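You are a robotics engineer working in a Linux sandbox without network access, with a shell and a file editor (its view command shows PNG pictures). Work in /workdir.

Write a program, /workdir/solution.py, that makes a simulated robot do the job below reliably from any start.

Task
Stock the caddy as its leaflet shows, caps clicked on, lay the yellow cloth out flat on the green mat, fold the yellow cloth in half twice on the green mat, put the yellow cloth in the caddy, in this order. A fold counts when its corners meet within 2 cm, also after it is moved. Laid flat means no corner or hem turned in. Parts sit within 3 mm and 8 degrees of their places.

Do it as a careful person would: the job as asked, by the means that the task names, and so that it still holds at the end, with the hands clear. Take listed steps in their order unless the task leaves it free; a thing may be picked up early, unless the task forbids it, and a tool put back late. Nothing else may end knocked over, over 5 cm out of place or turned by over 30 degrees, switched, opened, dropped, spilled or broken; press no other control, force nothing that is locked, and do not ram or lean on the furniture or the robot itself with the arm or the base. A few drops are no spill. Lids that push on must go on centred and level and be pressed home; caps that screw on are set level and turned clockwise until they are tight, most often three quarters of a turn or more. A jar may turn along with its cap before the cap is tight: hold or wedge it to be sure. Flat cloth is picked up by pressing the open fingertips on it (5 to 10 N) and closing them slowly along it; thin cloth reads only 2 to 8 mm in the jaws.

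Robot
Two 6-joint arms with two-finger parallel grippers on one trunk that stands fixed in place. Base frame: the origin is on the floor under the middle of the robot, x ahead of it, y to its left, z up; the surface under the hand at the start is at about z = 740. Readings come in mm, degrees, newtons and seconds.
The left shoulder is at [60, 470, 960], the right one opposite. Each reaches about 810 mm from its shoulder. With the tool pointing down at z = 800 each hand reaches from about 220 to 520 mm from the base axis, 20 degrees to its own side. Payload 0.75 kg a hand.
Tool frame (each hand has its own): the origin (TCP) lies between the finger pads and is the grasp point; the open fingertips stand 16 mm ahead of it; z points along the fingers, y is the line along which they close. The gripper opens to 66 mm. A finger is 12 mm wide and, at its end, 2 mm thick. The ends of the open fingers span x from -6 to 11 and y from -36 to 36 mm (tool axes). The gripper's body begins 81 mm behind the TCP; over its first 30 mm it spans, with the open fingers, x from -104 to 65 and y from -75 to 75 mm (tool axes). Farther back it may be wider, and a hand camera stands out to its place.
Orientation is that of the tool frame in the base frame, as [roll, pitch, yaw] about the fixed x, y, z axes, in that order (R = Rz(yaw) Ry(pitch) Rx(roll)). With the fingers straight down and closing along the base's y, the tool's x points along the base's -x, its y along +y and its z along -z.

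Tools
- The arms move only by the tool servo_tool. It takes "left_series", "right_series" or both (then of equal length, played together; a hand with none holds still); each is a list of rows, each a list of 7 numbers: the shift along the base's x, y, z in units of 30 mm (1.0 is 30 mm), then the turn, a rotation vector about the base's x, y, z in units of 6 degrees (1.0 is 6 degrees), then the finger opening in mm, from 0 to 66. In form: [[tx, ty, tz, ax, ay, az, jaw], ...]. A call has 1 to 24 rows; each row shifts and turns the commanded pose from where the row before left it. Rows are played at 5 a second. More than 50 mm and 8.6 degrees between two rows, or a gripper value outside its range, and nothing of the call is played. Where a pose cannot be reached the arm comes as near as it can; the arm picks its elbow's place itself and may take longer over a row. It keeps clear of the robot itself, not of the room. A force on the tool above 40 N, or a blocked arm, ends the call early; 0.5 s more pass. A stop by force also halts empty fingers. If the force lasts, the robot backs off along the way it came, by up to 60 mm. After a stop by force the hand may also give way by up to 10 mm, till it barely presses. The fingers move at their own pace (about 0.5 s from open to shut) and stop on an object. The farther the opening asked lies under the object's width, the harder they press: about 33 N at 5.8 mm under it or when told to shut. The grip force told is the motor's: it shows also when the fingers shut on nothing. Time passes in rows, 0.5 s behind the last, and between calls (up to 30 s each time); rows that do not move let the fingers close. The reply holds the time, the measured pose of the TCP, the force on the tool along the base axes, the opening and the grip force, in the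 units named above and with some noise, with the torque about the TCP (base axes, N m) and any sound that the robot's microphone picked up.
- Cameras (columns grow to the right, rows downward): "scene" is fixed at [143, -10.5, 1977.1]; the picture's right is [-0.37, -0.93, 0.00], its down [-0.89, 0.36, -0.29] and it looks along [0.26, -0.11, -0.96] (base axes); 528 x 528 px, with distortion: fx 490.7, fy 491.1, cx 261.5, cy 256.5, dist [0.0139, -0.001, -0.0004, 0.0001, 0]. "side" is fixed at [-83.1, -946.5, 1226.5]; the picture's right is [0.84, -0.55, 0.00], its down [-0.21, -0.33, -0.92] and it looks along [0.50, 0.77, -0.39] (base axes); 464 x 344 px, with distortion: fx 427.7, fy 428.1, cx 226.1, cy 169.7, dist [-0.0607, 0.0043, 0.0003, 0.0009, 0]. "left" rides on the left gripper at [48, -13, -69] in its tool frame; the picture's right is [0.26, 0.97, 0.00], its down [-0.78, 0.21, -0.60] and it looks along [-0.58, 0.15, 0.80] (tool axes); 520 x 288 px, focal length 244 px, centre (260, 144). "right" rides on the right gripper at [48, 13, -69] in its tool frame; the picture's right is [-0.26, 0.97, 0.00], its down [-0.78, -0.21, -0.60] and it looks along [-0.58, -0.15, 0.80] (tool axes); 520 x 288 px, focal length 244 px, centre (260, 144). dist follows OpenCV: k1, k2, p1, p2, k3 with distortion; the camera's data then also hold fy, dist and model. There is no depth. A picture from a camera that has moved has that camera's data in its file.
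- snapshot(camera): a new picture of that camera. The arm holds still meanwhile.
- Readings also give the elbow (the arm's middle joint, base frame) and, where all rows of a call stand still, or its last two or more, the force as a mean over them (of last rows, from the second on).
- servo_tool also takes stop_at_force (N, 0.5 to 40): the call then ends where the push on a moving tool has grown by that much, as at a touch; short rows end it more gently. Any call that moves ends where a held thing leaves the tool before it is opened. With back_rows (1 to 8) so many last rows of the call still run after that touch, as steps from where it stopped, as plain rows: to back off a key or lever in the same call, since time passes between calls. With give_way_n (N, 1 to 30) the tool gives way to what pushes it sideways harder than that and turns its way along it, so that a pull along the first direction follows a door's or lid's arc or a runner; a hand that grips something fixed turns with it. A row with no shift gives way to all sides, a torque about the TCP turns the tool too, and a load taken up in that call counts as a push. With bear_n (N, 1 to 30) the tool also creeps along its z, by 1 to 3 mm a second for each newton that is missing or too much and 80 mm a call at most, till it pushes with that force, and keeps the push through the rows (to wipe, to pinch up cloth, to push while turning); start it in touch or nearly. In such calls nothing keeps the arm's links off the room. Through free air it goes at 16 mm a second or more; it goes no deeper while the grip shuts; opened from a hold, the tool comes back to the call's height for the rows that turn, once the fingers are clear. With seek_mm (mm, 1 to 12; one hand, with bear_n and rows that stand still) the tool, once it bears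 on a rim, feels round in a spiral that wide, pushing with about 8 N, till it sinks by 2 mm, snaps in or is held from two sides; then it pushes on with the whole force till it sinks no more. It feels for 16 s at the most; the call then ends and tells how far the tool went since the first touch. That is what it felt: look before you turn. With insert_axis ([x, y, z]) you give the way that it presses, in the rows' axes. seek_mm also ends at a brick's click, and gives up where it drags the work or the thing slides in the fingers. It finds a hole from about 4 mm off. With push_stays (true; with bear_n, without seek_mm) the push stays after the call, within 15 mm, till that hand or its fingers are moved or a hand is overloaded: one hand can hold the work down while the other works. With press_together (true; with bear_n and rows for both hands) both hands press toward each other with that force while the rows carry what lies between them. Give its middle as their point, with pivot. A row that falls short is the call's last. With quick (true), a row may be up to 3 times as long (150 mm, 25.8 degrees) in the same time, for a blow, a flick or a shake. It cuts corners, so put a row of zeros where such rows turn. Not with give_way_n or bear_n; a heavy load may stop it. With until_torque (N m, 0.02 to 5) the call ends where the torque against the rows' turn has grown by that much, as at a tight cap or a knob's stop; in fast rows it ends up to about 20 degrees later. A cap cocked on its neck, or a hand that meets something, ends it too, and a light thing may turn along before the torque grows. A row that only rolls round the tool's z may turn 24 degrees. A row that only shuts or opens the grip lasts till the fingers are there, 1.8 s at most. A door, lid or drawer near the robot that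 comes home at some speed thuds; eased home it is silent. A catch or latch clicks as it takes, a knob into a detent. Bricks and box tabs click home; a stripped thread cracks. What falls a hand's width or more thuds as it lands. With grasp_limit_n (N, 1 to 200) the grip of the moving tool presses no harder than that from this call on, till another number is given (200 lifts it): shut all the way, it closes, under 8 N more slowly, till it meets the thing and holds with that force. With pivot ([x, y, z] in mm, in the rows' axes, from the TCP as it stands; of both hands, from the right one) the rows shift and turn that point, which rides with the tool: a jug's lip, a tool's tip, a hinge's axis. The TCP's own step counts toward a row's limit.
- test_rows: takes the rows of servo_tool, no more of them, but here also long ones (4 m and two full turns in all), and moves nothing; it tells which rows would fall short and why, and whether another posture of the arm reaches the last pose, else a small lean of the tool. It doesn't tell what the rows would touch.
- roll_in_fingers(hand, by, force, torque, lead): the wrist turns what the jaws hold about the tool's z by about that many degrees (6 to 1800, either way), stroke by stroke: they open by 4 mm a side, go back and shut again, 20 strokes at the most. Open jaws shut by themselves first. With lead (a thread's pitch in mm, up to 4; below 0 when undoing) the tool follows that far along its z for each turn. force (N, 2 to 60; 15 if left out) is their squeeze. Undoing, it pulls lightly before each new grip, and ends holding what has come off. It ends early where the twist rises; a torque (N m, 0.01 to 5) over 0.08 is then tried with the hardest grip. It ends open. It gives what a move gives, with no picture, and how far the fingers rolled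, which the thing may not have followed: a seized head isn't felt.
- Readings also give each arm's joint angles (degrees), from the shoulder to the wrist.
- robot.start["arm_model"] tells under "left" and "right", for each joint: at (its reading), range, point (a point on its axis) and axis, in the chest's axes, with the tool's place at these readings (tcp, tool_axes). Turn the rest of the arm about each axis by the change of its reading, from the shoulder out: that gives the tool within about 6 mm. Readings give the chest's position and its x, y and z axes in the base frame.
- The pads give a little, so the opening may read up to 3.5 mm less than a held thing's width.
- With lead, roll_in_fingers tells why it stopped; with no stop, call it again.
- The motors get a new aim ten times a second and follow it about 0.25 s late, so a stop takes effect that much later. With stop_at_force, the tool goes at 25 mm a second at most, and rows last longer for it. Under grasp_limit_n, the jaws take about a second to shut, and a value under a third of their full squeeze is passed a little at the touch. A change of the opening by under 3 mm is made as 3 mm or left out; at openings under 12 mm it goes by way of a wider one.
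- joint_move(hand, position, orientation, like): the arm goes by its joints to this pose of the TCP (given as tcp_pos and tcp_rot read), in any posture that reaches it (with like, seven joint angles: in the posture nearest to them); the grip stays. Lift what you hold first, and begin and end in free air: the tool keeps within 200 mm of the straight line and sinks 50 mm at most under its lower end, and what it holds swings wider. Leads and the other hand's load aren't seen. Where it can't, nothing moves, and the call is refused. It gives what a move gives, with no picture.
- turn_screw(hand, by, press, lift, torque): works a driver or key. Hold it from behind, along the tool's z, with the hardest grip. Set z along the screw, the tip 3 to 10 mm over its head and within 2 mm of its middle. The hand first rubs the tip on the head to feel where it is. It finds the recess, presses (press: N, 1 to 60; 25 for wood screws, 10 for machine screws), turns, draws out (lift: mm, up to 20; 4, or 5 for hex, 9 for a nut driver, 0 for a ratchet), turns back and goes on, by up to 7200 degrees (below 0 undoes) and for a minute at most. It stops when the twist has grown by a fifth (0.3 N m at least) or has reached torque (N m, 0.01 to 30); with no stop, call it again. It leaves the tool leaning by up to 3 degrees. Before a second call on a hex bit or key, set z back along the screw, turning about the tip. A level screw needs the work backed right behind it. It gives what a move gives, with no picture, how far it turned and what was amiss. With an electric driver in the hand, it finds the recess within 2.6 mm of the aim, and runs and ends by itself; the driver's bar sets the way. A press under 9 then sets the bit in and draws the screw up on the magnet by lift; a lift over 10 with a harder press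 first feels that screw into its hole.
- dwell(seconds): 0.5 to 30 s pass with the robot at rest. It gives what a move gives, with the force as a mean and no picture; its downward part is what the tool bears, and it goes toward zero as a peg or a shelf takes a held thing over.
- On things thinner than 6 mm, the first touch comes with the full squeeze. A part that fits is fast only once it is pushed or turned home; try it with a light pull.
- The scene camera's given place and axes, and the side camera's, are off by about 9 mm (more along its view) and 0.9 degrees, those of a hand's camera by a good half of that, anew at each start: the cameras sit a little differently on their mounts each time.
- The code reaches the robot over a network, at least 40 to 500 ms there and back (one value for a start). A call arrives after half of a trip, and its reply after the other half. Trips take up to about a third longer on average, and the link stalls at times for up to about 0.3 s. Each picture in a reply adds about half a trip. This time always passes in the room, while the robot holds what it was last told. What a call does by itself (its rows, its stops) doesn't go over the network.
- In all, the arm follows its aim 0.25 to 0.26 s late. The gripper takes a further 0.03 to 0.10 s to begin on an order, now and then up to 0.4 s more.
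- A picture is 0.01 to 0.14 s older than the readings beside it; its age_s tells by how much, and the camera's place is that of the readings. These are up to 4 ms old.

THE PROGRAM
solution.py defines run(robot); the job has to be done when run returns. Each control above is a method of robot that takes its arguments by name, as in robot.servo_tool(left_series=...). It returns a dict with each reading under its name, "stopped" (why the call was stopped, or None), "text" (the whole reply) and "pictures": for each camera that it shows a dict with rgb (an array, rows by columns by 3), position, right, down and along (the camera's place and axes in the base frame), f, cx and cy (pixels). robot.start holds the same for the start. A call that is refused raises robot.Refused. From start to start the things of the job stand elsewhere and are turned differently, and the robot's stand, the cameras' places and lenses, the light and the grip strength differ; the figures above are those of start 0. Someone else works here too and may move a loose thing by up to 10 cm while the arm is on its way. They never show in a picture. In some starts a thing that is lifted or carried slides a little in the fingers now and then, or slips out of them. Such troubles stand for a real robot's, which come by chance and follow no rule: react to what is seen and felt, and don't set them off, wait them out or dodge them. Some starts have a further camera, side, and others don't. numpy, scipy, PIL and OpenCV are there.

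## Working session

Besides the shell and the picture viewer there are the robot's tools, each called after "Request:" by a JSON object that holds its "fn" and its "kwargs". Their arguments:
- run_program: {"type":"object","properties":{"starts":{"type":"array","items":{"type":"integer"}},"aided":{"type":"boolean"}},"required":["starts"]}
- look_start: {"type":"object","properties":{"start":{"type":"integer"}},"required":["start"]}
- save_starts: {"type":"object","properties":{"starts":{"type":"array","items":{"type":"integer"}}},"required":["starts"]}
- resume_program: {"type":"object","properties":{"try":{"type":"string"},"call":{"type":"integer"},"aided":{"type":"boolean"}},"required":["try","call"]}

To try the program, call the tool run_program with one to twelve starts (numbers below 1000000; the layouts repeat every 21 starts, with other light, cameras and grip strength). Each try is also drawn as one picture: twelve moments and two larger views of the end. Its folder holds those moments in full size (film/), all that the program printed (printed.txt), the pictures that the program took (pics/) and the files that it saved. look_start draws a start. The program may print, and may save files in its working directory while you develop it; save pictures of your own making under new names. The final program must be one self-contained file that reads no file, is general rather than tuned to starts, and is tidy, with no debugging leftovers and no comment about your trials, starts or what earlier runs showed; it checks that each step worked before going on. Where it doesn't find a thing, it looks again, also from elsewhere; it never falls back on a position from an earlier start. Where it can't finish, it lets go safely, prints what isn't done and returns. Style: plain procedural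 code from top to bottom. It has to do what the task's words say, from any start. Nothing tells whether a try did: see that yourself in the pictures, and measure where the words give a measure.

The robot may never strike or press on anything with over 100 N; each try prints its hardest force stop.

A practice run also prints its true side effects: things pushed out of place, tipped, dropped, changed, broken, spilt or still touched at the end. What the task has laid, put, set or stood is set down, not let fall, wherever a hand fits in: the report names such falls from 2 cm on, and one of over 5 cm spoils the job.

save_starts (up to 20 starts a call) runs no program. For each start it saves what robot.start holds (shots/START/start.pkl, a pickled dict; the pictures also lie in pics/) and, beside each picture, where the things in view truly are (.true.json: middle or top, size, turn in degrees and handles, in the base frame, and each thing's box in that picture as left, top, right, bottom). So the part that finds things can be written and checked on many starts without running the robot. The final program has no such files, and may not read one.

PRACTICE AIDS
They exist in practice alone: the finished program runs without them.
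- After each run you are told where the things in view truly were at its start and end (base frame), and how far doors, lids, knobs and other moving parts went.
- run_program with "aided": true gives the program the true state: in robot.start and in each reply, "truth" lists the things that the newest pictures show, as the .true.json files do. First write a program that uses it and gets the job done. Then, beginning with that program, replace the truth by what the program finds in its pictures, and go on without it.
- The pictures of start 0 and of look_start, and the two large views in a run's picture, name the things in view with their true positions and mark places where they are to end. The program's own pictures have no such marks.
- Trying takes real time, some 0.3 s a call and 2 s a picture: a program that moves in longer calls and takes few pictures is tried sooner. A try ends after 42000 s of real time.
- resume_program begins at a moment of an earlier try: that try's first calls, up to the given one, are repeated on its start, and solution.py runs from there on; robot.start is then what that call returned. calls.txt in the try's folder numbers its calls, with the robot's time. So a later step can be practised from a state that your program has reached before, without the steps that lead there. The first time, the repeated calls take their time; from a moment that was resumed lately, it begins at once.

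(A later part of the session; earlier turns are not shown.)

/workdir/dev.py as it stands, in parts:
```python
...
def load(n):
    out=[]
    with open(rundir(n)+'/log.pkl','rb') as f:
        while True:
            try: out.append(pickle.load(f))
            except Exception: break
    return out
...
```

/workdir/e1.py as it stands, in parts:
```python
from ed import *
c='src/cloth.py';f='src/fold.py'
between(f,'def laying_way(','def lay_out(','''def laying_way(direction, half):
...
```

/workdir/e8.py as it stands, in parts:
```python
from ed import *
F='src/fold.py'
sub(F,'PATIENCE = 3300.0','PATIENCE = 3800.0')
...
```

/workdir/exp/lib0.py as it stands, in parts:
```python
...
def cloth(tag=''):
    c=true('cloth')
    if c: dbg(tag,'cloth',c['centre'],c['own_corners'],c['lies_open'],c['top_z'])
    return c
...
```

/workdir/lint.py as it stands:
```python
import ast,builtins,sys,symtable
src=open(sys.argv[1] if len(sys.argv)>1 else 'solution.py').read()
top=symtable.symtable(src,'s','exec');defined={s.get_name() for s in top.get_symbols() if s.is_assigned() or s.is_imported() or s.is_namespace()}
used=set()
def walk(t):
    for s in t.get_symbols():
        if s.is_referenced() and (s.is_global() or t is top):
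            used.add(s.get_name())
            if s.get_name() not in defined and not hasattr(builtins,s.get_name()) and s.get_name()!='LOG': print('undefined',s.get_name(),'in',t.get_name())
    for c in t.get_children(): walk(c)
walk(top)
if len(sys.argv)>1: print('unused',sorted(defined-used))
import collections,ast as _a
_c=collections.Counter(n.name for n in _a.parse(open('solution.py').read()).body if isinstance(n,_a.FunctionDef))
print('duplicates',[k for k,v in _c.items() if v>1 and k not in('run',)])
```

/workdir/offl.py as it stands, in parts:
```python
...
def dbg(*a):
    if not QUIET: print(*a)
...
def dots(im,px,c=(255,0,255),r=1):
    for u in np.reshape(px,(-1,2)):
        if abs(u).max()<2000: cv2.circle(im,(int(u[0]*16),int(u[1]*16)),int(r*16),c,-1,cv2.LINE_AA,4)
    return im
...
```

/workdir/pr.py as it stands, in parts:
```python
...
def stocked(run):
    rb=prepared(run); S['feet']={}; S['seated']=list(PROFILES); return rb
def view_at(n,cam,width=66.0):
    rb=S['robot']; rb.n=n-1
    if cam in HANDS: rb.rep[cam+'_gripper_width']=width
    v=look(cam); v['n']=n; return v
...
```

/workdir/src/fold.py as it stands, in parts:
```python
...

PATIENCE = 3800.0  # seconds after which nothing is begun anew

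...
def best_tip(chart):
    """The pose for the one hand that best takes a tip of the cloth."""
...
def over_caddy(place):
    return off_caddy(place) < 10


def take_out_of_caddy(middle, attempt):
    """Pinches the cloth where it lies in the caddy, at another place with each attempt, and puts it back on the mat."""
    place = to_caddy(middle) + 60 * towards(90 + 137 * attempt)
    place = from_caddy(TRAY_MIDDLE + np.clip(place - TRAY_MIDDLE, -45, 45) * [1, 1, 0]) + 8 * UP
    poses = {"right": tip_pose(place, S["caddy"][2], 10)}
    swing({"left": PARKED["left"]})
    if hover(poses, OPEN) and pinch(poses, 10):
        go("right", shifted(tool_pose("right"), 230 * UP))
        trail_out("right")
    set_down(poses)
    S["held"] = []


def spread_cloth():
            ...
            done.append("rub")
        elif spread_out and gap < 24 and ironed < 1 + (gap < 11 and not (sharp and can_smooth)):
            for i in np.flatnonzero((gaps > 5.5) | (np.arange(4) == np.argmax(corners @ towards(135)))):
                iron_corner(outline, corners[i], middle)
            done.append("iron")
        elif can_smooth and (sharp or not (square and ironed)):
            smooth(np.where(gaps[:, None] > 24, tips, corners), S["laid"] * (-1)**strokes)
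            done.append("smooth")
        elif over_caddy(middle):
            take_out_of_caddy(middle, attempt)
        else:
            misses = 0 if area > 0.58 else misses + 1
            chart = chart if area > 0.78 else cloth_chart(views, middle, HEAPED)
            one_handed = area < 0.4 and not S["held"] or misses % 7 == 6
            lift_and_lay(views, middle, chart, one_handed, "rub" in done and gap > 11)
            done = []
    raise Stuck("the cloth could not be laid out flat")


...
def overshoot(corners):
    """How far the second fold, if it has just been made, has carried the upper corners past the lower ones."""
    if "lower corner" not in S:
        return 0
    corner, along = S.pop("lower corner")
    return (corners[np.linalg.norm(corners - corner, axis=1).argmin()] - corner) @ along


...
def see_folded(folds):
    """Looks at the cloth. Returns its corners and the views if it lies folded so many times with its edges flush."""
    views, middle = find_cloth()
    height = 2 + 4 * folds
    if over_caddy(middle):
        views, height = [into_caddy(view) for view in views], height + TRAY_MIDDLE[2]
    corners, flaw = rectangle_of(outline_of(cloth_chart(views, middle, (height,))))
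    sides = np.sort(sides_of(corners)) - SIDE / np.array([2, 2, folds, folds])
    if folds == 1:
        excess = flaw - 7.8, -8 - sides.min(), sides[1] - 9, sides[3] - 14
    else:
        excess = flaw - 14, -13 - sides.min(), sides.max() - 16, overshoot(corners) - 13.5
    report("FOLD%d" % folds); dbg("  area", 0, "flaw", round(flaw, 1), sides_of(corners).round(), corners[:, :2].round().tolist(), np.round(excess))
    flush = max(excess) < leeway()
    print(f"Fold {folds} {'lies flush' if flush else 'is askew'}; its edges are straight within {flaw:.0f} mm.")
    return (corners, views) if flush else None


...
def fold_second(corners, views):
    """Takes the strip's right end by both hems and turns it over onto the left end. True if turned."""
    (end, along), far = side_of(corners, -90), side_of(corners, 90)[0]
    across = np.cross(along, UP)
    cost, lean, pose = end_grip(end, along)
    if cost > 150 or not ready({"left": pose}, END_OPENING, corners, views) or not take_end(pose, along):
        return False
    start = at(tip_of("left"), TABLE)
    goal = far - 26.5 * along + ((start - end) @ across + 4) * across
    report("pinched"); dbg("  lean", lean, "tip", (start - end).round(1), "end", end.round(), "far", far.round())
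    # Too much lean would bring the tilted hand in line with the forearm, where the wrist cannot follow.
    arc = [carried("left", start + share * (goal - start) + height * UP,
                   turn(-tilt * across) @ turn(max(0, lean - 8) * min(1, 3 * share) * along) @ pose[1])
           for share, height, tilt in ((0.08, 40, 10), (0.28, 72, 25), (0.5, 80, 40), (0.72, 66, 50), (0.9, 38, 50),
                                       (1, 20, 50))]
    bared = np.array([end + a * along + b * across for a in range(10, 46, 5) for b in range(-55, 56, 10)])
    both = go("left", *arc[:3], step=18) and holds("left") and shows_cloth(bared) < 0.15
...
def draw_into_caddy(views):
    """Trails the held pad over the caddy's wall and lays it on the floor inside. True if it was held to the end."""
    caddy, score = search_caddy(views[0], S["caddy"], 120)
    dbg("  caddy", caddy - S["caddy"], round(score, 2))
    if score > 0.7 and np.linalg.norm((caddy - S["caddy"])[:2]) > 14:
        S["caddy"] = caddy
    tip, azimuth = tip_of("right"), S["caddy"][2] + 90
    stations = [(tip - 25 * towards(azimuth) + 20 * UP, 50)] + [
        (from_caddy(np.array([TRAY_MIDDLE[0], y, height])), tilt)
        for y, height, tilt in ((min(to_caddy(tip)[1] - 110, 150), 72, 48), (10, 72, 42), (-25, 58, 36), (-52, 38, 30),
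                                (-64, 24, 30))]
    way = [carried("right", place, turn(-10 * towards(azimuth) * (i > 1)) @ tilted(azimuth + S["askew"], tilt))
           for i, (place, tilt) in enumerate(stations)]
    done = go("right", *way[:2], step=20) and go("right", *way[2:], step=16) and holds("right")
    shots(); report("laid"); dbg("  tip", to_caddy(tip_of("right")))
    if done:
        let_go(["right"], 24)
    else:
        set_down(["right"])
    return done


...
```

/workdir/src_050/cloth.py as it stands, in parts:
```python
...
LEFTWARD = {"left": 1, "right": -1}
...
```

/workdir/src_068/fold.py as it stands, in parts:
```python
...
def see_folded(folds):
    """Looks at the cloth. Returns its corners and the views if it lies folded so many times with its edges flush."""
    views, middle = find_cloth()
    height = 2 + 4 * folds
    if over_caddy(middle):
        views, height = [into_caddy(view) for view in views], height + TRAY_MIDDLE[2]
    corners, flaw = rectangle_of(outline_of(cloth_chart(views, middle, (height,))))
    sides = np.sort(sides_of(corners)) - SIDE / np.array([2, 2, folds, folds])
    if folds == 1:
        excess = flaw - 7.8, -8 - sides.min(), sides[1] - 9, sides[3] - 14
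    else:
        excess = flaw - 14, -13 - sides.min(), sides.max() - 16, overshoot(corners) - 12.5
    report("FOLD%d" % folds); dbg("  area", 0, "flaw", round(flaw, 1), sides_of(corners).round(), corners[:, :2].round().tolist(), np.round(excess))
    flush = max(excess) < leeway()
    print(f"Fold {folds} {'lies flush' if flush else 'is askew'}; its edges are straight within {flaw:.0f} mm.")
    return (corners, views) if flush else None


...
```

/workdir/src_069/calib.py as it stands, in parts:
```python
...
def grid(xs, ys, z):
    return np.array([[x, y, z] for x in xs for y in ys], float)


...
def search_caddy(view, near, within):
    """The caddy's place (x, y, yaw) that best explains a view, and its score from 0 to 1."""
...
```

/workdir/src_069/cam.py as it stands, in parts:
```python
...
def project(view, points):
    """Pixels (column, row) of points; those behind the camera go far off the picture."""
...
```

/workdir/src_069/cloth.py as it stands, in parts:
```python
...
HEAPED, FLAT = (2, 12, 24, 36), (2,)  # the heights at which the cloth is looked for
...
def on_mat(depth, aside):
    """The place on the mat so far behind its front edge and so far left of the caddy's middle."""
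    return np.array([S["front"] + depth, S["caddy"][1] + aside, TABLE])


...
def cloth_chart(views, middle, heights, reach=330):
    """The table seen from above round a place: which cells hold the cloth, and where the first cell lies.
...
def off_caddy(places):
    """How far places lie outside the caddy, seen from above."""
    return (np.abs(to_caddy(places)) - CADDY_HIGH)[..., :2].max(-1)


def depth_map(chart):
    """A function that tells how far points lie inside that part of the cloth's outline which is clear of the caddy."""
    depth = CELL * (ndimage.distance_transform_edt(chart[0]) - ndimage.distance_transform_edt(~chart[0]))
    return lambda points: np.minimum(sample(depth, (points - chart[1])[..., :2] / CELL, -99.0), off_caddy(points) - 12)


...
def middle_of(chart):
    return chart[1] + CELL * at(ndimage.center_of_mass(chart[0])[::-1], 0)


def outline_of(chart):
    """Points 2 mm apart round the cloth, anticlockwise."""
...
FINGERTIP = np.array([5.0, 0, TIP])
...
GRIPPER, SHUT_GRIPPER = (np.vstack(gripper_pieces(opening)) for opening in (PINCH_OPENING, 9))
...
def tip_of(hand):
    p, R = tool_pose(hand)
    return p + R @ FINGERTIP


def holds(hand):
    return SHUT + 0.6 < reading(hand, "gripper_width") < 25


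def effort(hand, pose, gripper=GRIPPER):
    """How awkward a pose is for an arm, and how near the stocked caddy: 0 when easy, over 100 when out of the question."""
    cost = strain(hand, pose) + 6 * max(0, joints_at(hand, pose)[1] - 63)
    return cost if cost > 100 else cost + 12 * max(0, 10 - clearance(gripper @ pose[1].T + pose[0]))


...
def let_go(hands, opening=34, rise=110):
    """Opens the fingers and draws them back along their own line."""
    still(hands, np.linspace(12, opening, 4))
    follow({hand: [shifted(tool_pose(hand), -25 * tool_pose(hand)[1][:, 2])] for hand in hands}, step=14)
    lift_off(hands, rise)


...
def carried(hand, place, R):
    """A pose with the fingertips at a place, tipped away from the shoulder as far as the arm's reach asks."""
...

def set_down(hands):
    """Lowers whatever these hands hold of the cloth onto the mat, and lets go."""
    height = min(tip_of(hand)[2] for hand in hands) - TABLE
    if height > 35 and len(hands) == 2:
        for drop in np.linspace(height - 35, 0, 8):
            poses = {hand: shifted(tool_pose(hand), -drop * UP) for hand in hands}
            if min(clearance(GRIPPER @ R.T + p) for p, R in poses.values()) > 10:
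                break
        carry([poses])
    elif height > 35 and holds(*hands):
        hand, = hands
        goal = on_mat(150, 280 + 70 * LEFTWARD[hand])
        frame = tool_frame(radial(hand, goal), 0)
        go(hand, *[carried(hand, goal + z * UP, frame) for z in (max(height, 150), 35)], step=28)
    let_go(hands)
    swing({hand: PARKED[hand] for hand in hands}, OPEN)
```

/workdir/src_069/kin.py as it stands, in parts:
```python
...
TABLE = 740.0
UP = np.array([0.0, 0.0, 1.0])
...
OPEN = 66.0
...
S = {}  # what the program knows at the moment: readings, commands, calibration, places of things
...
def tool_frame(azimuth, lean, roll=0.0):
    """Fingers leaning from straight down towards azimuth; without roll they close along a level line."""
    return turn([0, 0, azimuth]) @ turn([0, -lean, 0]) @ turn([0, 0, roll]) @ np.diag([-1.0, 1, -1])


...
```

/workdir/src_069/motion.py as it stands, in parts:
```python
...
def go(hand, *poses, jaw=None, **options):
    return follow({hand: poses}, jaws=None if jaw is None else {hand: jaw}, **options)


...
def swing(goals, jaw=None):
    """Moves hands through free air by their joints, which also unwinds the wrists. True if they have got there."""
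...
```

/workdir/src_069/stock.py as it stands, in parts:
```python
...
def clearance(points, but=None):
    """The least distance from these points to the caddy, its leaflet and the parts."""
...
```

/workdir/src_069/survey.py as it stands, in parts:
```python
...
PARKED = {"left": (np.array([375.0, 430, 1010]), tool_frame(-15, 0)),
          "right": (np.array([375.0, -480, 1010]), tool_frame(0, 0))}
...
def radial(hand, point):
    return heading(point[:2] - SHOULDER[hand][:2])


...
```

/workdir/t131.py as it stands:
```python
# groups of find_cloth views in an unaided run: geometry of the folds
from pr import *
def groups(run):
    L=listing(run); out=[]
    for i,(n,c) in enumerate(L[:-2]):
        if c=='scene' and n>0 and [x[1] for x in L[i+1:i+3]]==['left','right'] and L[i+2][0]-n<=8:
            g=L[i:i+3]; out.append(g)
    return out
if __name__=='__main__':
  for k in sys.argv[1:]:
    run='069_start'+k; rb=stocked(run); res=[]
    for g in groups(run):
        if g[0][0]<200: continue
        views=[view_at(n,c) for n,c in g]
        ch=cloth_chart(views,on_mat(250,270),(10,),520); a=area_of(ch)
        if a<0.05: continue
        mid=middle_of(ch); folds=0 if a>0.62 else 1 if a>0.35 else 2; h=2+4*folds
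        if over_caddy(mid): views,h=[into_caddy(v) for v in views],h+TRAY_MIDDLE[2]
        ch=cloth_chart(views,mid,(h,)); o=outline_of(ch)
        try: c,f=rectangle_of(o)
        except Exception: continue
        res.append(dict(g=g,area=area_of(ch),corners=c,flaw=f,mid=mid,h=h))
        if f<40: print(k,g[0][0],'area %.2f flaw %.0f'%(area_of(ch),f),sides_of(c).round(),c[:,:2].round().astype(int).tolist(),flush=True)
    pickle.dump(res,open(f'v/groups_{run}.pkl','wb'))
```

View /workdir/v/mg.png

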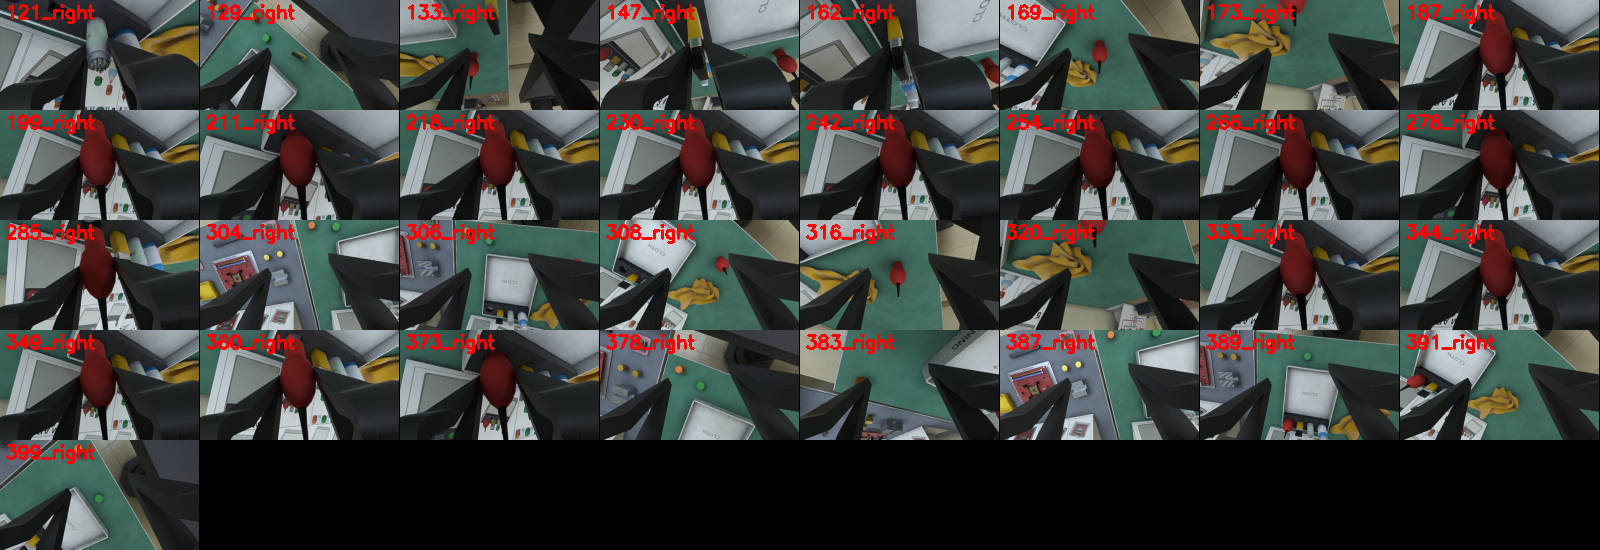

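```bash
cd /workdir && cat ed.py && cat > e9.py <<'EOF'
from ed import *
import re
s=open('src/cloth.py').read()
i=s.index('def set_down(hands):')
s=s[:i]+'''def set_down(hands):
    """Lets go of the cloth. If it hangs high, one hand first brings it down on the mat, well clear of the caddy."""
    keeper = next((hand for hand in hands if holds(hand) and tip_of(hand)[2] > TABLE + 35), None)
    others = [hand for hand in hands if hand != keeper]
    if others:
        let_go(others)
        swing({hand: PARKED[hand] for hand in others}, OPEN)
    if keeper:
        goal, height = on_mat(150, 280 + 70 * LEFTWARD[keeper]), max(tip_of(keeper)[2] - TABLE, 150)
        frame = tool_frame(radial(keeper, goal), 0)
        go(keeper, *[carried(keeper, goal + z * UP, frame) for z in (height, 35)], step=28)
        let_go([keeper])
        swing({keeper: PARKED[keeper]}, OPEN)
'''
open('src/cloth.py','w').write(s)
s=open('src/fold.py').read()
def rep(a,b):
    global s
    assert s.count(a)==1,a
    s=s.replace(a,b)
rep('PATIENCE = 3800.0','PATIENCE = 6000.0')
rep('far - 26.5 * along','far - 27.5 * along')
rep('overshoot(corners) - 13.5','overshoot(corners) - 12.5')
rep('''def take_out_of_caddy(middle, attempt):''','''def trails_on_mat(chart):
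    """True if enough of the cloth lies clear of the caddy for it to be pinched there."""
    return depth_map(chart)(middle_of(chart) + grid(*[np.arange(-180, 181, 6)] * 2, 0)).max() > 20


def follow_caddy(view):
    """Takes note if the scene camera's view shows that the caddy has been moved."""
    caddy, score = search_caddy(view, S["caddy"], 120)
    dbg("  caddy", caddy - S["caddy"], round(score, 2))
    if score > 0.7 and np.linalg.norm((caddy - S["caddy"])[:2]) > 14:
        S["caddy"] = caddy


def take_out_of_caddy(middle, attempt):''')
rep('''    caddy, score = search_caddy(views[0], S["caddy"], 120)
    dbg("  caddy", caddy - S["caddy"], round(score, 2))
    if score > 0.7 and np.linalg.norm((caddy - S["caddy"])[:2]) > 14:
        S["caddy"] = caddy
''','''    follow_caddy(views[0])
''')
rep('''        elif over_caddy(middle):
            take_out''','''        elif over_caddy(middle) and not trails_on_mat(chart):
            follow_caddy(views[0])
            take_out''')
rep('''one_handed = area < 0.4 and not S["held"] or misses % 7 == 6''','''one_handed = area < 0.4 and not S["held"] or misses % 7 == 6 or over_caddy(middle)''')
open('src/fold.py','w').write(s)
EOF
python3 e9.py && cat > t136.py <<'EOF'
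from t131 import *
import offl
run='069_start132'; stocked(run); T=[]
G={r['g'][0][0]:r for r in pickle.load(open(f'v/groups_{run}.pkl','rb'))}
c0=S['caddy'].copy()
for n in (1054,1163,1403,1543,1623,1643,2071,2165,2216,2233):
    S['caddy']=c0.copy(); S['held']=[]
    views=[view_at(*g) for g in G[n]['g']]
    cd,score=search_caddy(views[0],S['caddy'],120)
    mid=middle_of(cloth_chart(views,G[n]['mid'],(10,))); ch=cloth_chart(views,mid,FLAT)
    dm=depth_map(ch)(middle_of(ch) + grid(*[np.arange(-180, 181, 6)] * 2, 0)).max()
    print(n,'off',off_caddy(mid).round(),'depth',dm.round(),'caddy',(cd-c0).round(),round(score,2),end=' ')
    c=np.array([450,c0[1]+100.0]); sc=1.0; sy=np.arange(-200,200,sc); sx=np.arange(-250,150,sc)
    P=np.dstack([*np.meshgrid(c[1]-sy,c[0]-sx)[::-1],np.full((len(sx),len(sy)),TABLE+5)])
    im=cv2.remap(views[0]['rgb'],project(views[0],P).astype(np.float32),None,cv2.INTER_CUBIC).copy()
    px=lambda p:np.c_[c[1]-np.atleast_2d(p)[:,1]+200,c[0]-np.atleast_2d(p)[:,0]+250]
    hc=cloth_chart(views,mid,HEAPED); dots(im,px(outline_of(hc)),(255,255,255),0.5)
    if trails_on_mat(ch):
        try:
            (h,(p,R)),=best_tip(hc).items(); tip=p+R@FINGERTIP
            print(h,tip.round(),'clear',clearance(GRIPPER@R.T+p).round(),'effort',round(effort(h,(p,R))),'lean',round(np.degrees(np.arccos(-R[2,2]))))
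            dots(im,px([tip+23*R[:,1],tip-23*R[:,1]]),(255,0,255),4)
        except Stuck as e: print(e)
    else: print('take out')
    cv2.putText(im,str(n),(4,16),0,0.6,(255,0,255),2); T.append(im)
T+=[T[0]*0]*(-len(T)%4); cv2.imwrite('v/c.png',np.vstack([np.hstack(T[i:i+4]) for i in range(0,len(T),4)])[...,::-1])
EOF
python3 t136.py
```

```text
def sub(p,a,b,n=1):
    s=open(p).read(); assert s.count(a)>=1,(p,a[:50]); open(p,'w').write(s.replace(a,b) if n==0 else s.replace(a,b,n))
def between(p,a,b,new):
    s=open(p).read(); i=s.index(a); j=s.index(b,i) if b else len(s); open(p,'w').write(s[:i]+new+s[j:])
1054 off -95.0 depth -9.0 caddy [-8.  4.  0.] 0.66 take out
1163 off -30.0 depth 39.0 caddy [-8.  1. -2.] 0.74 left [525. -34. 743.] clear 106.0 effort 4 lean 40
1403 off -30.0 depth 40.0 caddy [-11.  -7.   0.] 0.74 left [522. -36. 743.] clear 105.0 effort 2 lean 40
1543 off -31.0 depth 39.0 caddy [-11. -11.   4.] 0.74 left [522. -37. 743.] clear 105.0 effort 2 lean 40
1623 off -27.0 depth 40.0 caddy [ -4. -11.  -2.] 0.72 left [526. -56. 743.] clear 60.0 effort 23 lean 40
1643 off -11.0 depth 40.0 caddy [ -4. -15.   2.] 0.71 left [523. -62. 743.] clear 55.0 effort 28 lean 40
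2071 off 6.0 depth 40.0 caddy [-11. -15.   2.] 0.78 right [ 526. -105.  742.] clear 11.0 effort 1 lean 20
2165 off 9.0 depth 40.0 caddy [-12. -19.   2.] 0.78 right [ 533. -119.  741.] clear 10.0 effort 3 lean 10
2216 off 3.0 depth 37.0 caddy [-12. -19.   2.] 0.76 right [ 525. -111.  742.] clear 10.0 effort 3 lean 20
2233 off 11.0 depth 42.0 caddy [-12. -19.   2.] 0.75 left [538. -55. 743.] clear 66.0 effort 31 lean 40
```

View /workdir/v/c.png

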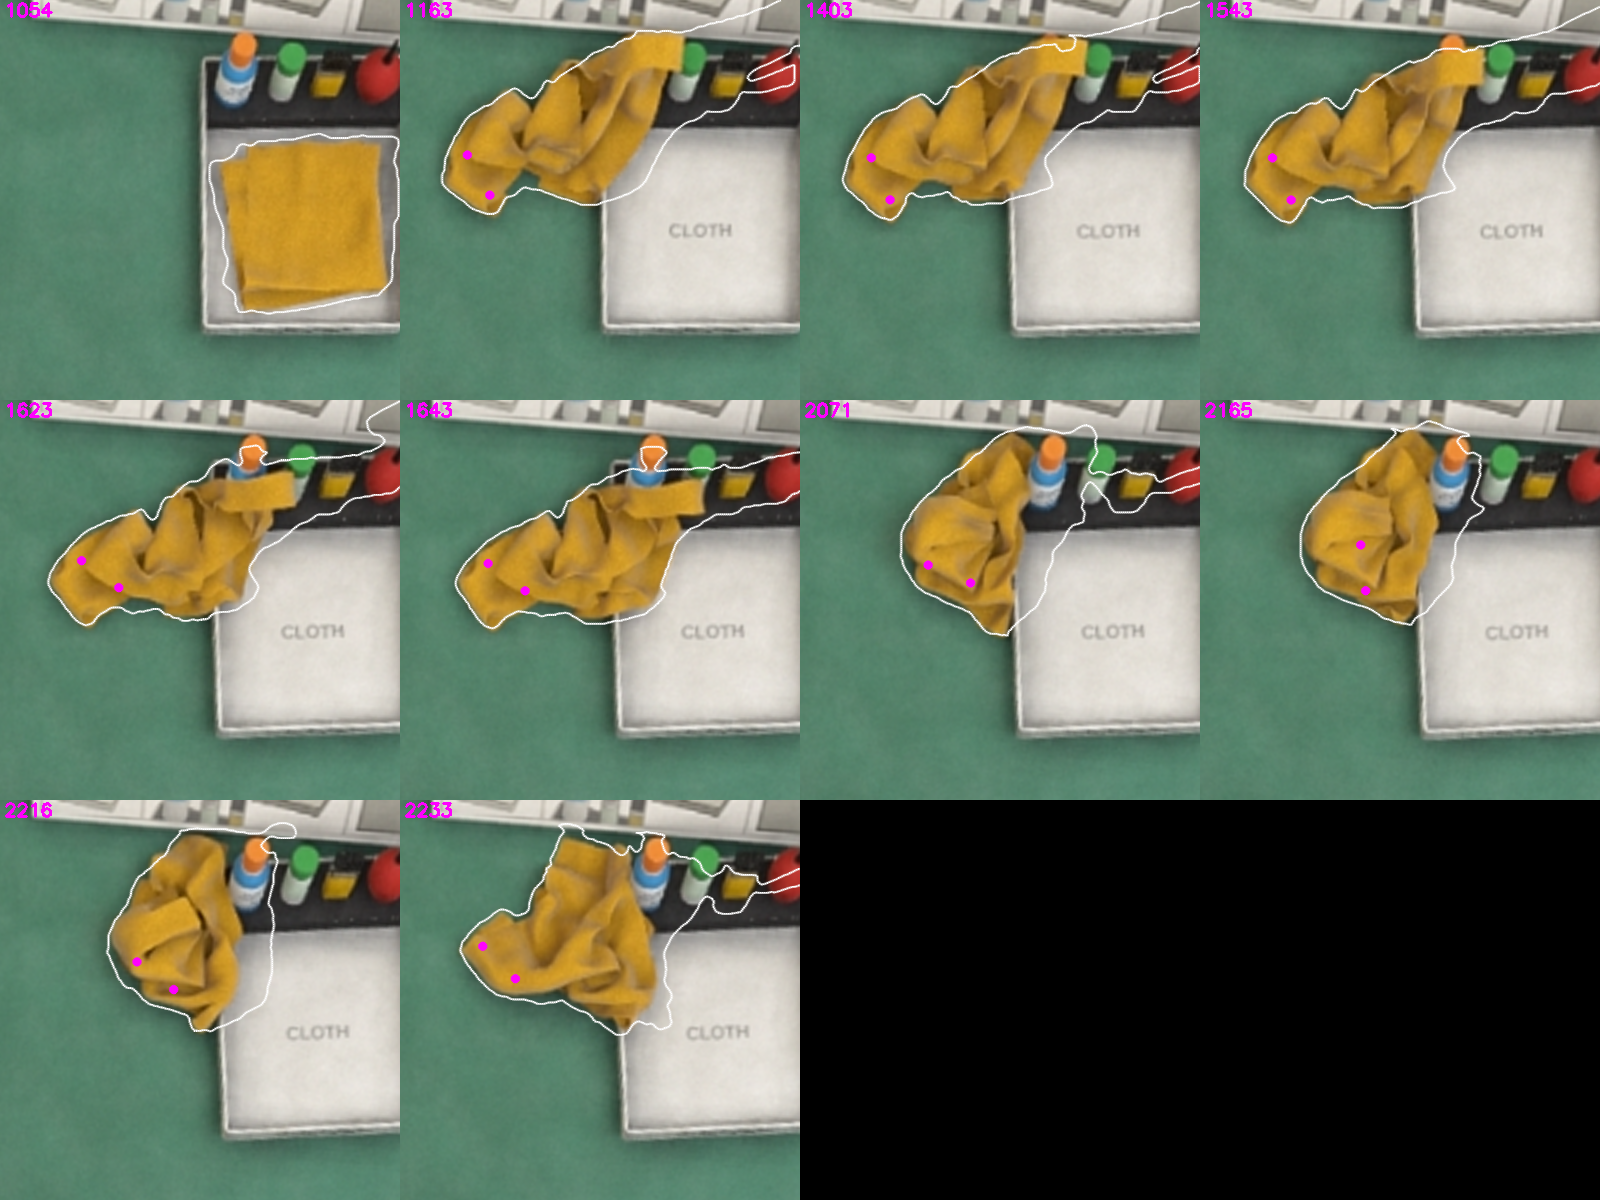

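```bash
cd /workdir && python3 strip.py solution.py && python3 lint.py solution.py && timeout 500 python3 t129.py | tail -15; wc solution.py
```

```text
2404 lines; longest 128
unused ['run']
duplicates []
The cloth is laid out anew.
Fold 1 is askew; its edges are straight within 5 mm.
pat (array([427., 264., 740.]), array([-0., -1., -0.]))
Fold 2 is askew; its edges are straight within 5 mm.
   real lag 2.0
The top corner shows 10 mm within the pad's outline; 20 mm will do from there.
   real lag 2.0
The top corner shows 10 mm within the pad's outline; 28 mm will do from there.
Fold 2 is askew; its edges are straight within 5 mm.
   real lag inf
The top corner shows 10 mm within the pad's outline; 20 mm will do from there.
   real lag inf
The top corner shows 10 mm within the pad's outline; 28 mm will do from there.
The caddy is stocked, and the cloth lies folded in it.
11.46882700920105
  2403  14875 113485 solution.py
```

```bash
cd /workdir && cp solution.py sol_073.py && rm -rf src_073 && cp -r src src_073 && diff sol_069.py sol_073.py
```

```text
1785,1799c1785,1796
<     """Lowers whatever these hands hold of the cloth onto the mat, and lets go."""
<     height = min(tip_of(hand)[2] for hand in hands) - TABLE
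<     if height > 35 and len(hands) == 2:
<         for drop in np.linspace(height - 35, 0, 8):
<             poses = {hand: shifted(tool_pose(hand), -drop * UP) for hand in hands}
<             if min(clearance(GRIPPER @ R.T + p) for p, R in poses.values()) > 10:
<                 break
<         carry([poses])
<     elif height > 35 and holds(*hands):
<         hand, = hands
<         goal = on_mat(150, 280 + 70 * LEFTWARD[hand])
<         frame = tool_frame(radial(hand, goal), 0)
<         go(hand, *[carried(hand, goal + z * UP, frame) for z in (max(height, 150), 35)], step=28)
<     let_go(hands)
<     swing({hand: PARKED[hand] for hand in hands}, OPEN)
---
>     """Lets go of the cloth. If it hangs high, one hand first brings it down on the mat, well clear of the caddy."""
>     keeper = next((hand for hand in hands if holds(hand) and tip_of(hand)[2] > TABLE + 35), None)
>     others = [hand for hand in hands if hand != keeper]
>     if others:
>         let_go(others)
>         swing({hand: PARKED[hand] for hand in others}, OPEN)
>     if keeper:
>         goal, height = on_mat(150, 280 + 70 * LEFTWARD[keeper]), max(tip_of(keeper)[2] - TABLE, 150)
>         frame = tool_frame(radial(keeper, goal), 0)
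>         go(keeper, *[carried(keeper, goal + z * UP, frame) for z in (height, 35)], step=28)
>         let_go([keeper])
>         swing({keeper: PARKED[keeper]}, OPEN)
1804c1801
< PATIENCE = 3800.0  # seconds after which nothing is begun anew
---
> PATIENCE = 6000.0  # seconds after which nothing is begun anew
2037a2035,2046
> def trails_on_mat(chart):
>     """True if enough of the cloth lies clear of the caddy for it to be pinched there."""
>     return depth_map(chart)(middle_of(chart) + grid(*[np.arange(-180, 181, 6)] * 2, 0)).max() > 20
> 
> 
> def follow_caddy(view):
>     """Takes note if the scene camera's view shows that the caddy has been moved."""
>     caddy, score = search_caddy(view, S["caddy"], 120)
>     if score > 0.7 and np.linalg.norm((caddy - S["caddy"])[:2]) > 14:
>         S["caddy"] = caddy
> 
> 
2087c2096,2097
<         elif over_caddy(middle):
---
>         elif over_caddy(middle) and not trails_on_mat(chart):
>             follow_caddy(views[0])
2092c2102
<             one_handed = area < 0.4 and not S["held"] or misses % 7 == 6
---
>             one_handed = area < 0.4 and not S["held"] or misses % 7 == 6 or over_caddy(middle)
2164c2174
<         excess = flaw - 14, -13 - sides.min(), sides.max() - 16, overshoot(corners) - 13.5
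---
>         excess = flaw - 14, -13 - sides.min(), sides.max() - 16, overshoot(corners) - 12.5
2240c2250
<     goal = far - 26.5 * along + ((start - end) @ across + 4) * across
---
>     goal = far - 27.5 * along + ((start - end) @ across + 4) * across
2289,2291c2299
<     caddy, score = search_caddy(views[0], S["caddy"], 120)
<     if score > 0.7 and np.linalg.norm((caddy - S["caddy"])[:2]) > 14:
<         S["caddy"] = caddy
---
>     follow_caddy(views[0])
```

Request:
{"fn": "run_program", "kwargs": {"starts": [139,140,141,142,143,144,145,146,147,148,149,150], "aided": false}}

```text
start 139: the program ran to its end; ended at 1362 s after 837 calls; force stops 0; side effects: none; picture: runs/073_start139/film.png
truly, at the start (base frame, mm): blue spray bottle middle [504.0, 34.0, 793.0], turned 24.0 degrees; swab tube middle [326.0, -223.0, 781.0], turned 152.0 degrees; yellow dusting brush middle [424.0, -403.0, 785.0], turned -61.0 degrees; red air puffer middle [382.0, -82.0, 796.0], turned 68.0 degrees; orange spray cap middle [317.0, -281.0, 752.0], turned 94.0 degrees; green swab lid middle [374.0, -415.0, 748.0], turned -58.0 degrees; yellow cloth middle [426.0, 8.0, 758.0], its own corners [[401.0, 60.0, 741.0], [340.0, 4.0, 748.0], [508.0, -81.0, 741.0], [476.0, 65.0, 763.0]], 27% lying open; green mat top [574.0, 16.0, 740.0], turned -90.0 degrees; caddy top [471.0, -260.0, 744.0], turned -90.0 degrees; white cleaning caddy middle [500.0, -260.0, 754.0], turned -90.0 degrees; caddy leaflet middle [753.0, -246.0, 873.0], turned -90.0 degrees; brass thumb nut middle [357.0, -570.0, 750.0], turned -90.0 degrees
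truly, at the end (base frame, mm): blue spray bottle middle [598.0, -190.0, 797.0], turned -9.0 degrees; swab tube middle [599.0, -238.0, 785.0], turned -164.0 degrees; yellow dusting brush middle [598.0, -281.0, 789.0], turned 90.0 degrees; red air puffer middle [599.0, -328.0, 800.0], turned 62.0 degrees; orange spray cap middle [598.0, -190.0, 842.0], turned 162.0 degrees; green swab lid middle [599.0, -238.0, 824.0], turned 71.0 degrees; yellow cloth middle [477.0, -272.0, 748.0], its own corners [[551.0, -209.0, 746.0], [552.0, -212.0, 745.0], [548.0, -213.0, 753.0], [556.0, -210.0, 753.0]], 27% lying open; green mat top [574.0, 16.0, 740.0], turned -90.0 degrees; caddy top [468.0, -261.0, 744.0], turned -90.0 degrees; brass thumb nut middle [357.0, -570.0, 750.0], turned -90.0 degrees; finned aluminium block middle [447.0, -598.0, 757.0], turned -86.0 degrees; brass thumb nut middle [357.0, -626.0, 750.0], turned -90.0 degrees; burnt processor middle [262.0, -583.0, 755.0], turned -90.0 degrees; pink chip rest middle [262.0, -583.0, 746.0], turned -90.0 degrees; white cleaning caddy middle [497.0, -261.0, 754.0], turned -90.0 degrees; white data lead middle [392.0, 722.0, 743.0]
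The bottle is in its place.
The tube is in its place.
The brush is in its place.
The puffer is in its place.
The lid is in its place.
The cap is in its place.
The cloth lies flat, with its corners within 5 mm of a square's.
Fold 1 lies flush; its edges are straight within 6 mm.
Fold 2 is askew; its edges are straight within 14 mm.
The cloth is laid out anew.
The cloth lies flat, with its corners within 7 mm of a square's.
Fold 1 lies flush; its edges are straight within 7 mm.
Fold 2 lies flush; its edges are straight within 11 mm.
The top corner shows 19 mm within the pad's outline; 20 mm will do from there.
The top corner shows 21 mm within the pad's outline; 28 mm will do from there.
Fold 2 lies flush; its edges are straight within 8 mm.
The top corner shows 15 mm within the pad's outline; 20 mm will do from there.
The top corner shows 17 mm within the pad's outline; 28 mm will do from there.
The caddy is stocked, and the cloth lies folded in it.

start 140: the program ran to its end; ended at 1844 s after 1038 calls; force stops 0; side effects: none; picture: runs/073_start140/film.png
truly, at the start (base frame, mm): blue spray bottle middle [425.0, 45.0, 793.0], turned 40.0 degrees; swab tube middle [318.0, -75.0, 781.0], turned 54.0 degrees; yellow dusting brush middle [323.0, -283.0, 785.0], turned -76.0 degrees; red air puffer middle [293.0, 7.0, 796.0], turned -171.0 degrees; orange spray cap middle [468.0, -402.0, 752.0], turned -161.0 degrees; green swab lid middle [326.0, -382.0, 748.0], turned -177.0 degrees; yellow cloth middle [555.0, -43.0, 755.0], its own corners [[517.0, -2.0, 741.0], [476.0, -64.0, 754.0], [645.0, -127.0, 741.0], [594.0, 7.0, 743.0]], 26% lying open; green mat top [574.0, 15.0, 740.0], turned -90.0 degrees; caddy top [471.0, -260.0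, 744.0], turned -90.0 degrees; white cleaning caddy middle [500.0, -260.0, 754.0], turned -90.0 degrees
truly, at the end (base frame, mm): blue spray bottle middle [601.0, -190.0, 797.0], turned 18.0 degrees; swab tube middle [601.0, -238.0, 785.0], turned 34.0 degrees; yellow dusting brush middle [601.0, -280.0, 789.0], turned -89.0 degrees; red air puffer middle [601.0, -329.0, 800.0], turned 169.0 degrees; orange spray cap middle [601.0, -190.0, 842.0], turned 161.0 degrees; green swab lid middle [601.0, -238.0, 824.0], turned 133.0 degrees; yellow cloth middle [478.0, -267.0, 749.0], its own corners [[552.0, -202.0, 747.0], [560.0, -206.0, 752.0], [560.0, -214.0, 755.0], [548.0, -203.0, 746.0]], 27% lying open; green mat top [574.0, 15.0, 740.0], turned -90.0 degrees; caddy top [470.0, -260.0, 744.0], turned -90.0 degrees; brass thumb nut middle [357.0, -570.0, 750.0], turned -90.0 degrees; finned aluminium block middle [447.0, -598.0, 757.0], turned -86.0 degrees; brass thumb nut middle [357.0, -626.0, 750.0], turned -90.0 degrees; burnt processor middle [262.0, -583.0, 755.0], turned -90.0 degrees; pink chip rest middle [262.0, -583.0, 746.0], turned -90.0 degrees; white cleaning caddy middle [499.0, -260.0, 754.0], turned -90.0 degrees; white data lead middle [392.0, 722.0, 743.0]
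The bottle is in its place.
The tube is in its place.
The brush is in its place.
The puffer is in its place.
The lid is in its place.
The cap is in its place.
The cloth lies flat, with its corners within 5 mm of a square's.
Fold 1 lies flush; its edges are straight within 5 mm.
Fold 2 lies flush; its edges are straight within 11 mm.
The top corner shows 17 mm within the pad's outline; 20 mm will do from there.
The top corner shows 17 mm within the pad's outline; 28 mm will do from there.
Fold 2 lies flush; its edges are straight within 10 mm.
The top corner shows 22 mm within the pad's outline; 20 mm will do from there.
The cloth is laid out anew.
The cloth lies flat, with its corners within 7 mm of a square's.
Fold 1 lies flush; its edges are straight within 5 mm.
Fold 2 is askew; its edges are straight within 10 mm.
The cloth is laid out anew.
The cloth lies flat, with its corners within 7 mm of a square's.
Fold 1 lies flush; its edges are straight within 6 mm.
Fold 2 lies flush; its edges are straight within 11 mm.
The top corner shows 13 mm within the pad's outline; 20 mm will do from there.
The top corner shows 15 mm within the pad's outline; 28 mm will do from there.
Fold 2 lies flush; its edges are straight within 12 mm.
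The top corner shows 13 mm within the pad's outline; 21 mm will do from there.
The top corner shows 18 mm within the pad's outline; 28 mm will do from there.
The caddy is stocked, and the cloth lies folded in it.

start 141: the program ran to its end; ended at 352 s after 256 calls; force stops 0; side effects: none; picture: runs/073_start141/film.png
truly, at the start (base frame, mm): blue spray bottle middle [283.0, -411.0, 793.0], turned 3.0 degrees; swab tube middle [311.0, -313.0, 781.0], turned 9.0 degrees; yellow dusting brush middle [306.0, -249.0, 785.0], turned -104.0 degrees; red air puffer middle [370.0, 14.0, 796.0], turned -150.0 degrees; orange spray cap middle [453.0, -416.0, 752.0], turned -160.0 degrees; green swab lid middle [318.0, -465.0, 748.0], turned 35.0 degrees; yellow cloth middle [495.0, -28.0, 756.0], its own corners [[451.0, 11.0, 741.0], [421.0, -64.0, 752.0], [611.0, -95.0, 741.0], [497.0, 40.0, 741.0]], 27% lying open; green mat top [574.0, 15.0, 740.0], turned -90.0 degrees; caddy top [471.0, -260.0, 744.0], turned -90.0 degrees; white cleaning caddy middle [500.0, -260.0, 754.0], turned -90.0 degrees; caddy leaflet middle [767.0, -177.0, 873.0], turned -90.0 degrees
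truly, at the end (base frame, mm): blue spray bottle middle [601.0, -189.0, 797.0], turned 79.0 degrees; swab tube middle [602.0, -237.0, 785.0], turned -38.0 degrees; yellow dusting brush middle [603.0, -279.0, 789.0], turned -91.0 degrees; red air puffer middle [610.0, -316.0, 812.0], turned -158.0 degrees; orange spray cap middle [453.0, -416.0, 752.0], turned -160.0 degrees; green swab lid middle [318.0, -465.0, 748.0], turned 35.0 degrees; yellow cloth middle [495.0, -28.0, 756.0], its own corners [[451.0, 11.0, 741.0], [421.0, -64.0, 752.0], [611.0, -95.0, 741.0], [497.0, 40.0, 741.0]], 27% lying open; green mat top [574.0, 15.0, 740.0], turned -90.0 degrees; caddy top [471.0, -260.0, 744.0], turned -90.0 degrees; brass thumb nut middle [357.0, -570.0, 750.0], turned -90.0 degrees; finned aluminium block middle [447.0, -598.0, 757.0], turned -86.0 degrees; brass thumb nut middle [357.0, -626.0, 750.0], turned -90.0 degrees; burnt processor middle [262.0, -583.0, 755.0], turned -90.0 degrees; pink chip rest middle [262.0, -583.0, 746.0], turned -90.0 degrees; white cleaning caddy middle [500.0, -259.0, 754.0], turned -90.0 degrees; white data lead middle [392.0, 722.0, 743.0]
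The bottle is in its place.
The tube is in its place.
The brush is in its place.
Not finished: the puffer could not be put in its place. Not done: puffer, lid, cap, cloth.

start 142: the program ran to its end; ended at 1359 s after 707 calls; force stops 0; side effects: none; picture: runs/073_start142/film.png
truly, at the start (base frame, mm): blue spray bottle middle [402.0, 65.0, 793.0], turned -27.0 degrees; swab tube middle [342.0, -444.0, 781.0], turned -171.0 degrees; yellow dusting brush middle [293.0, -222.0, 785.0], turned -125.0 degrees; red air puffer middle [281.0, -431.0, 796.0], turned -151.0 degrees; orange spray cap middle [311.0, -95.0, 752.0], turned -60.0 degrees; green swab lid middle [319.0, -294.0, 748.0], turned 33.0 degrees; yellow cloth middle [491.0, -20.0, 756.0], its own corners [[432.0, 7.0, 741.0], [425.0, -73.0, 742.0], [623.0, -31.0, 741.0], [476.0, 47.0, 742.0]], 28% lying open; green mat top [574.0, 15.0, 740.0], turned -90.0 degrees; caddy top [471.0, -260.0, 744.0], turned -90.0 degrees; white cleaning caddy middle [500.0, -260.0, 754.0], turned -90.0 degrees
truly, at the end (base frame, mm): blue spray bottle middle [600.0, -190.0, 797.0], turned -40.0 degrees; swab tube middle [601.0, -238.0, 785.0], turned 168.0 degrees; yellow dusting brush middle [601.0, -280.0, 789.0], turned -92.0 degrees; red air puffer middle [600.0, -328.0, 800.0], turned -37.0 degrees; orange spray cap middle [600.0, -190.0, 842.0], turned -46.0 degrees; green swab lid middle [601.0, -238.0, 824.0], turned 105.0 degrees; yellow cloth middle [482.0, -272.0, 748.0], its own corners [[559.0, -210.0, 746.0], [559.0, -213.0, 745.0], [553.0, -211.0, 752.0], [557.0, -206.0, 747.0]], 26% lying open; green mat top [574.0, 15.0, 740.0], turned -90.0 degrees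; caddy top [470.0, -260.0, 744.0], turned -90.0 degrees; brass thumb nut middle [357.0, -570.0, 750.0], turned -90.0 degrees; finned aluminium block middle [447.0, -598.0, 757.0], turned -86.0 degrees; brass thumb nut middle [357.0, -626.0, 750.0], turned -90.0 degrees; burnt processor middle [262.0, -583.0, 755.0], turned -90.0 degrees; pink chip rest middle [262.0, -583.0, 746.0], turned -90.0 degrees; white cleaning caddy middle [499.0, -260.0, 754.0], turned -90.0 degrees; white data lead middle [392.0, 722.0, 743.0]
The bottle is in its place.
The tube is in its place.
The brush is in its place.
The puffer is in its place.
The lid is in its place.
The cap is in its place.
The cloth lies flat, with its corners within 6 mm of a square's.
Fold 1 lies flush; its edges are straight within 5 mm.
Fold 1 lies flush; its edges are straight within 5 mm.
Fold 2 lies flush; its edges are straight within 8 mm.
The top corner shows 24 mm within the pad's outline; 20 mm will do from there.
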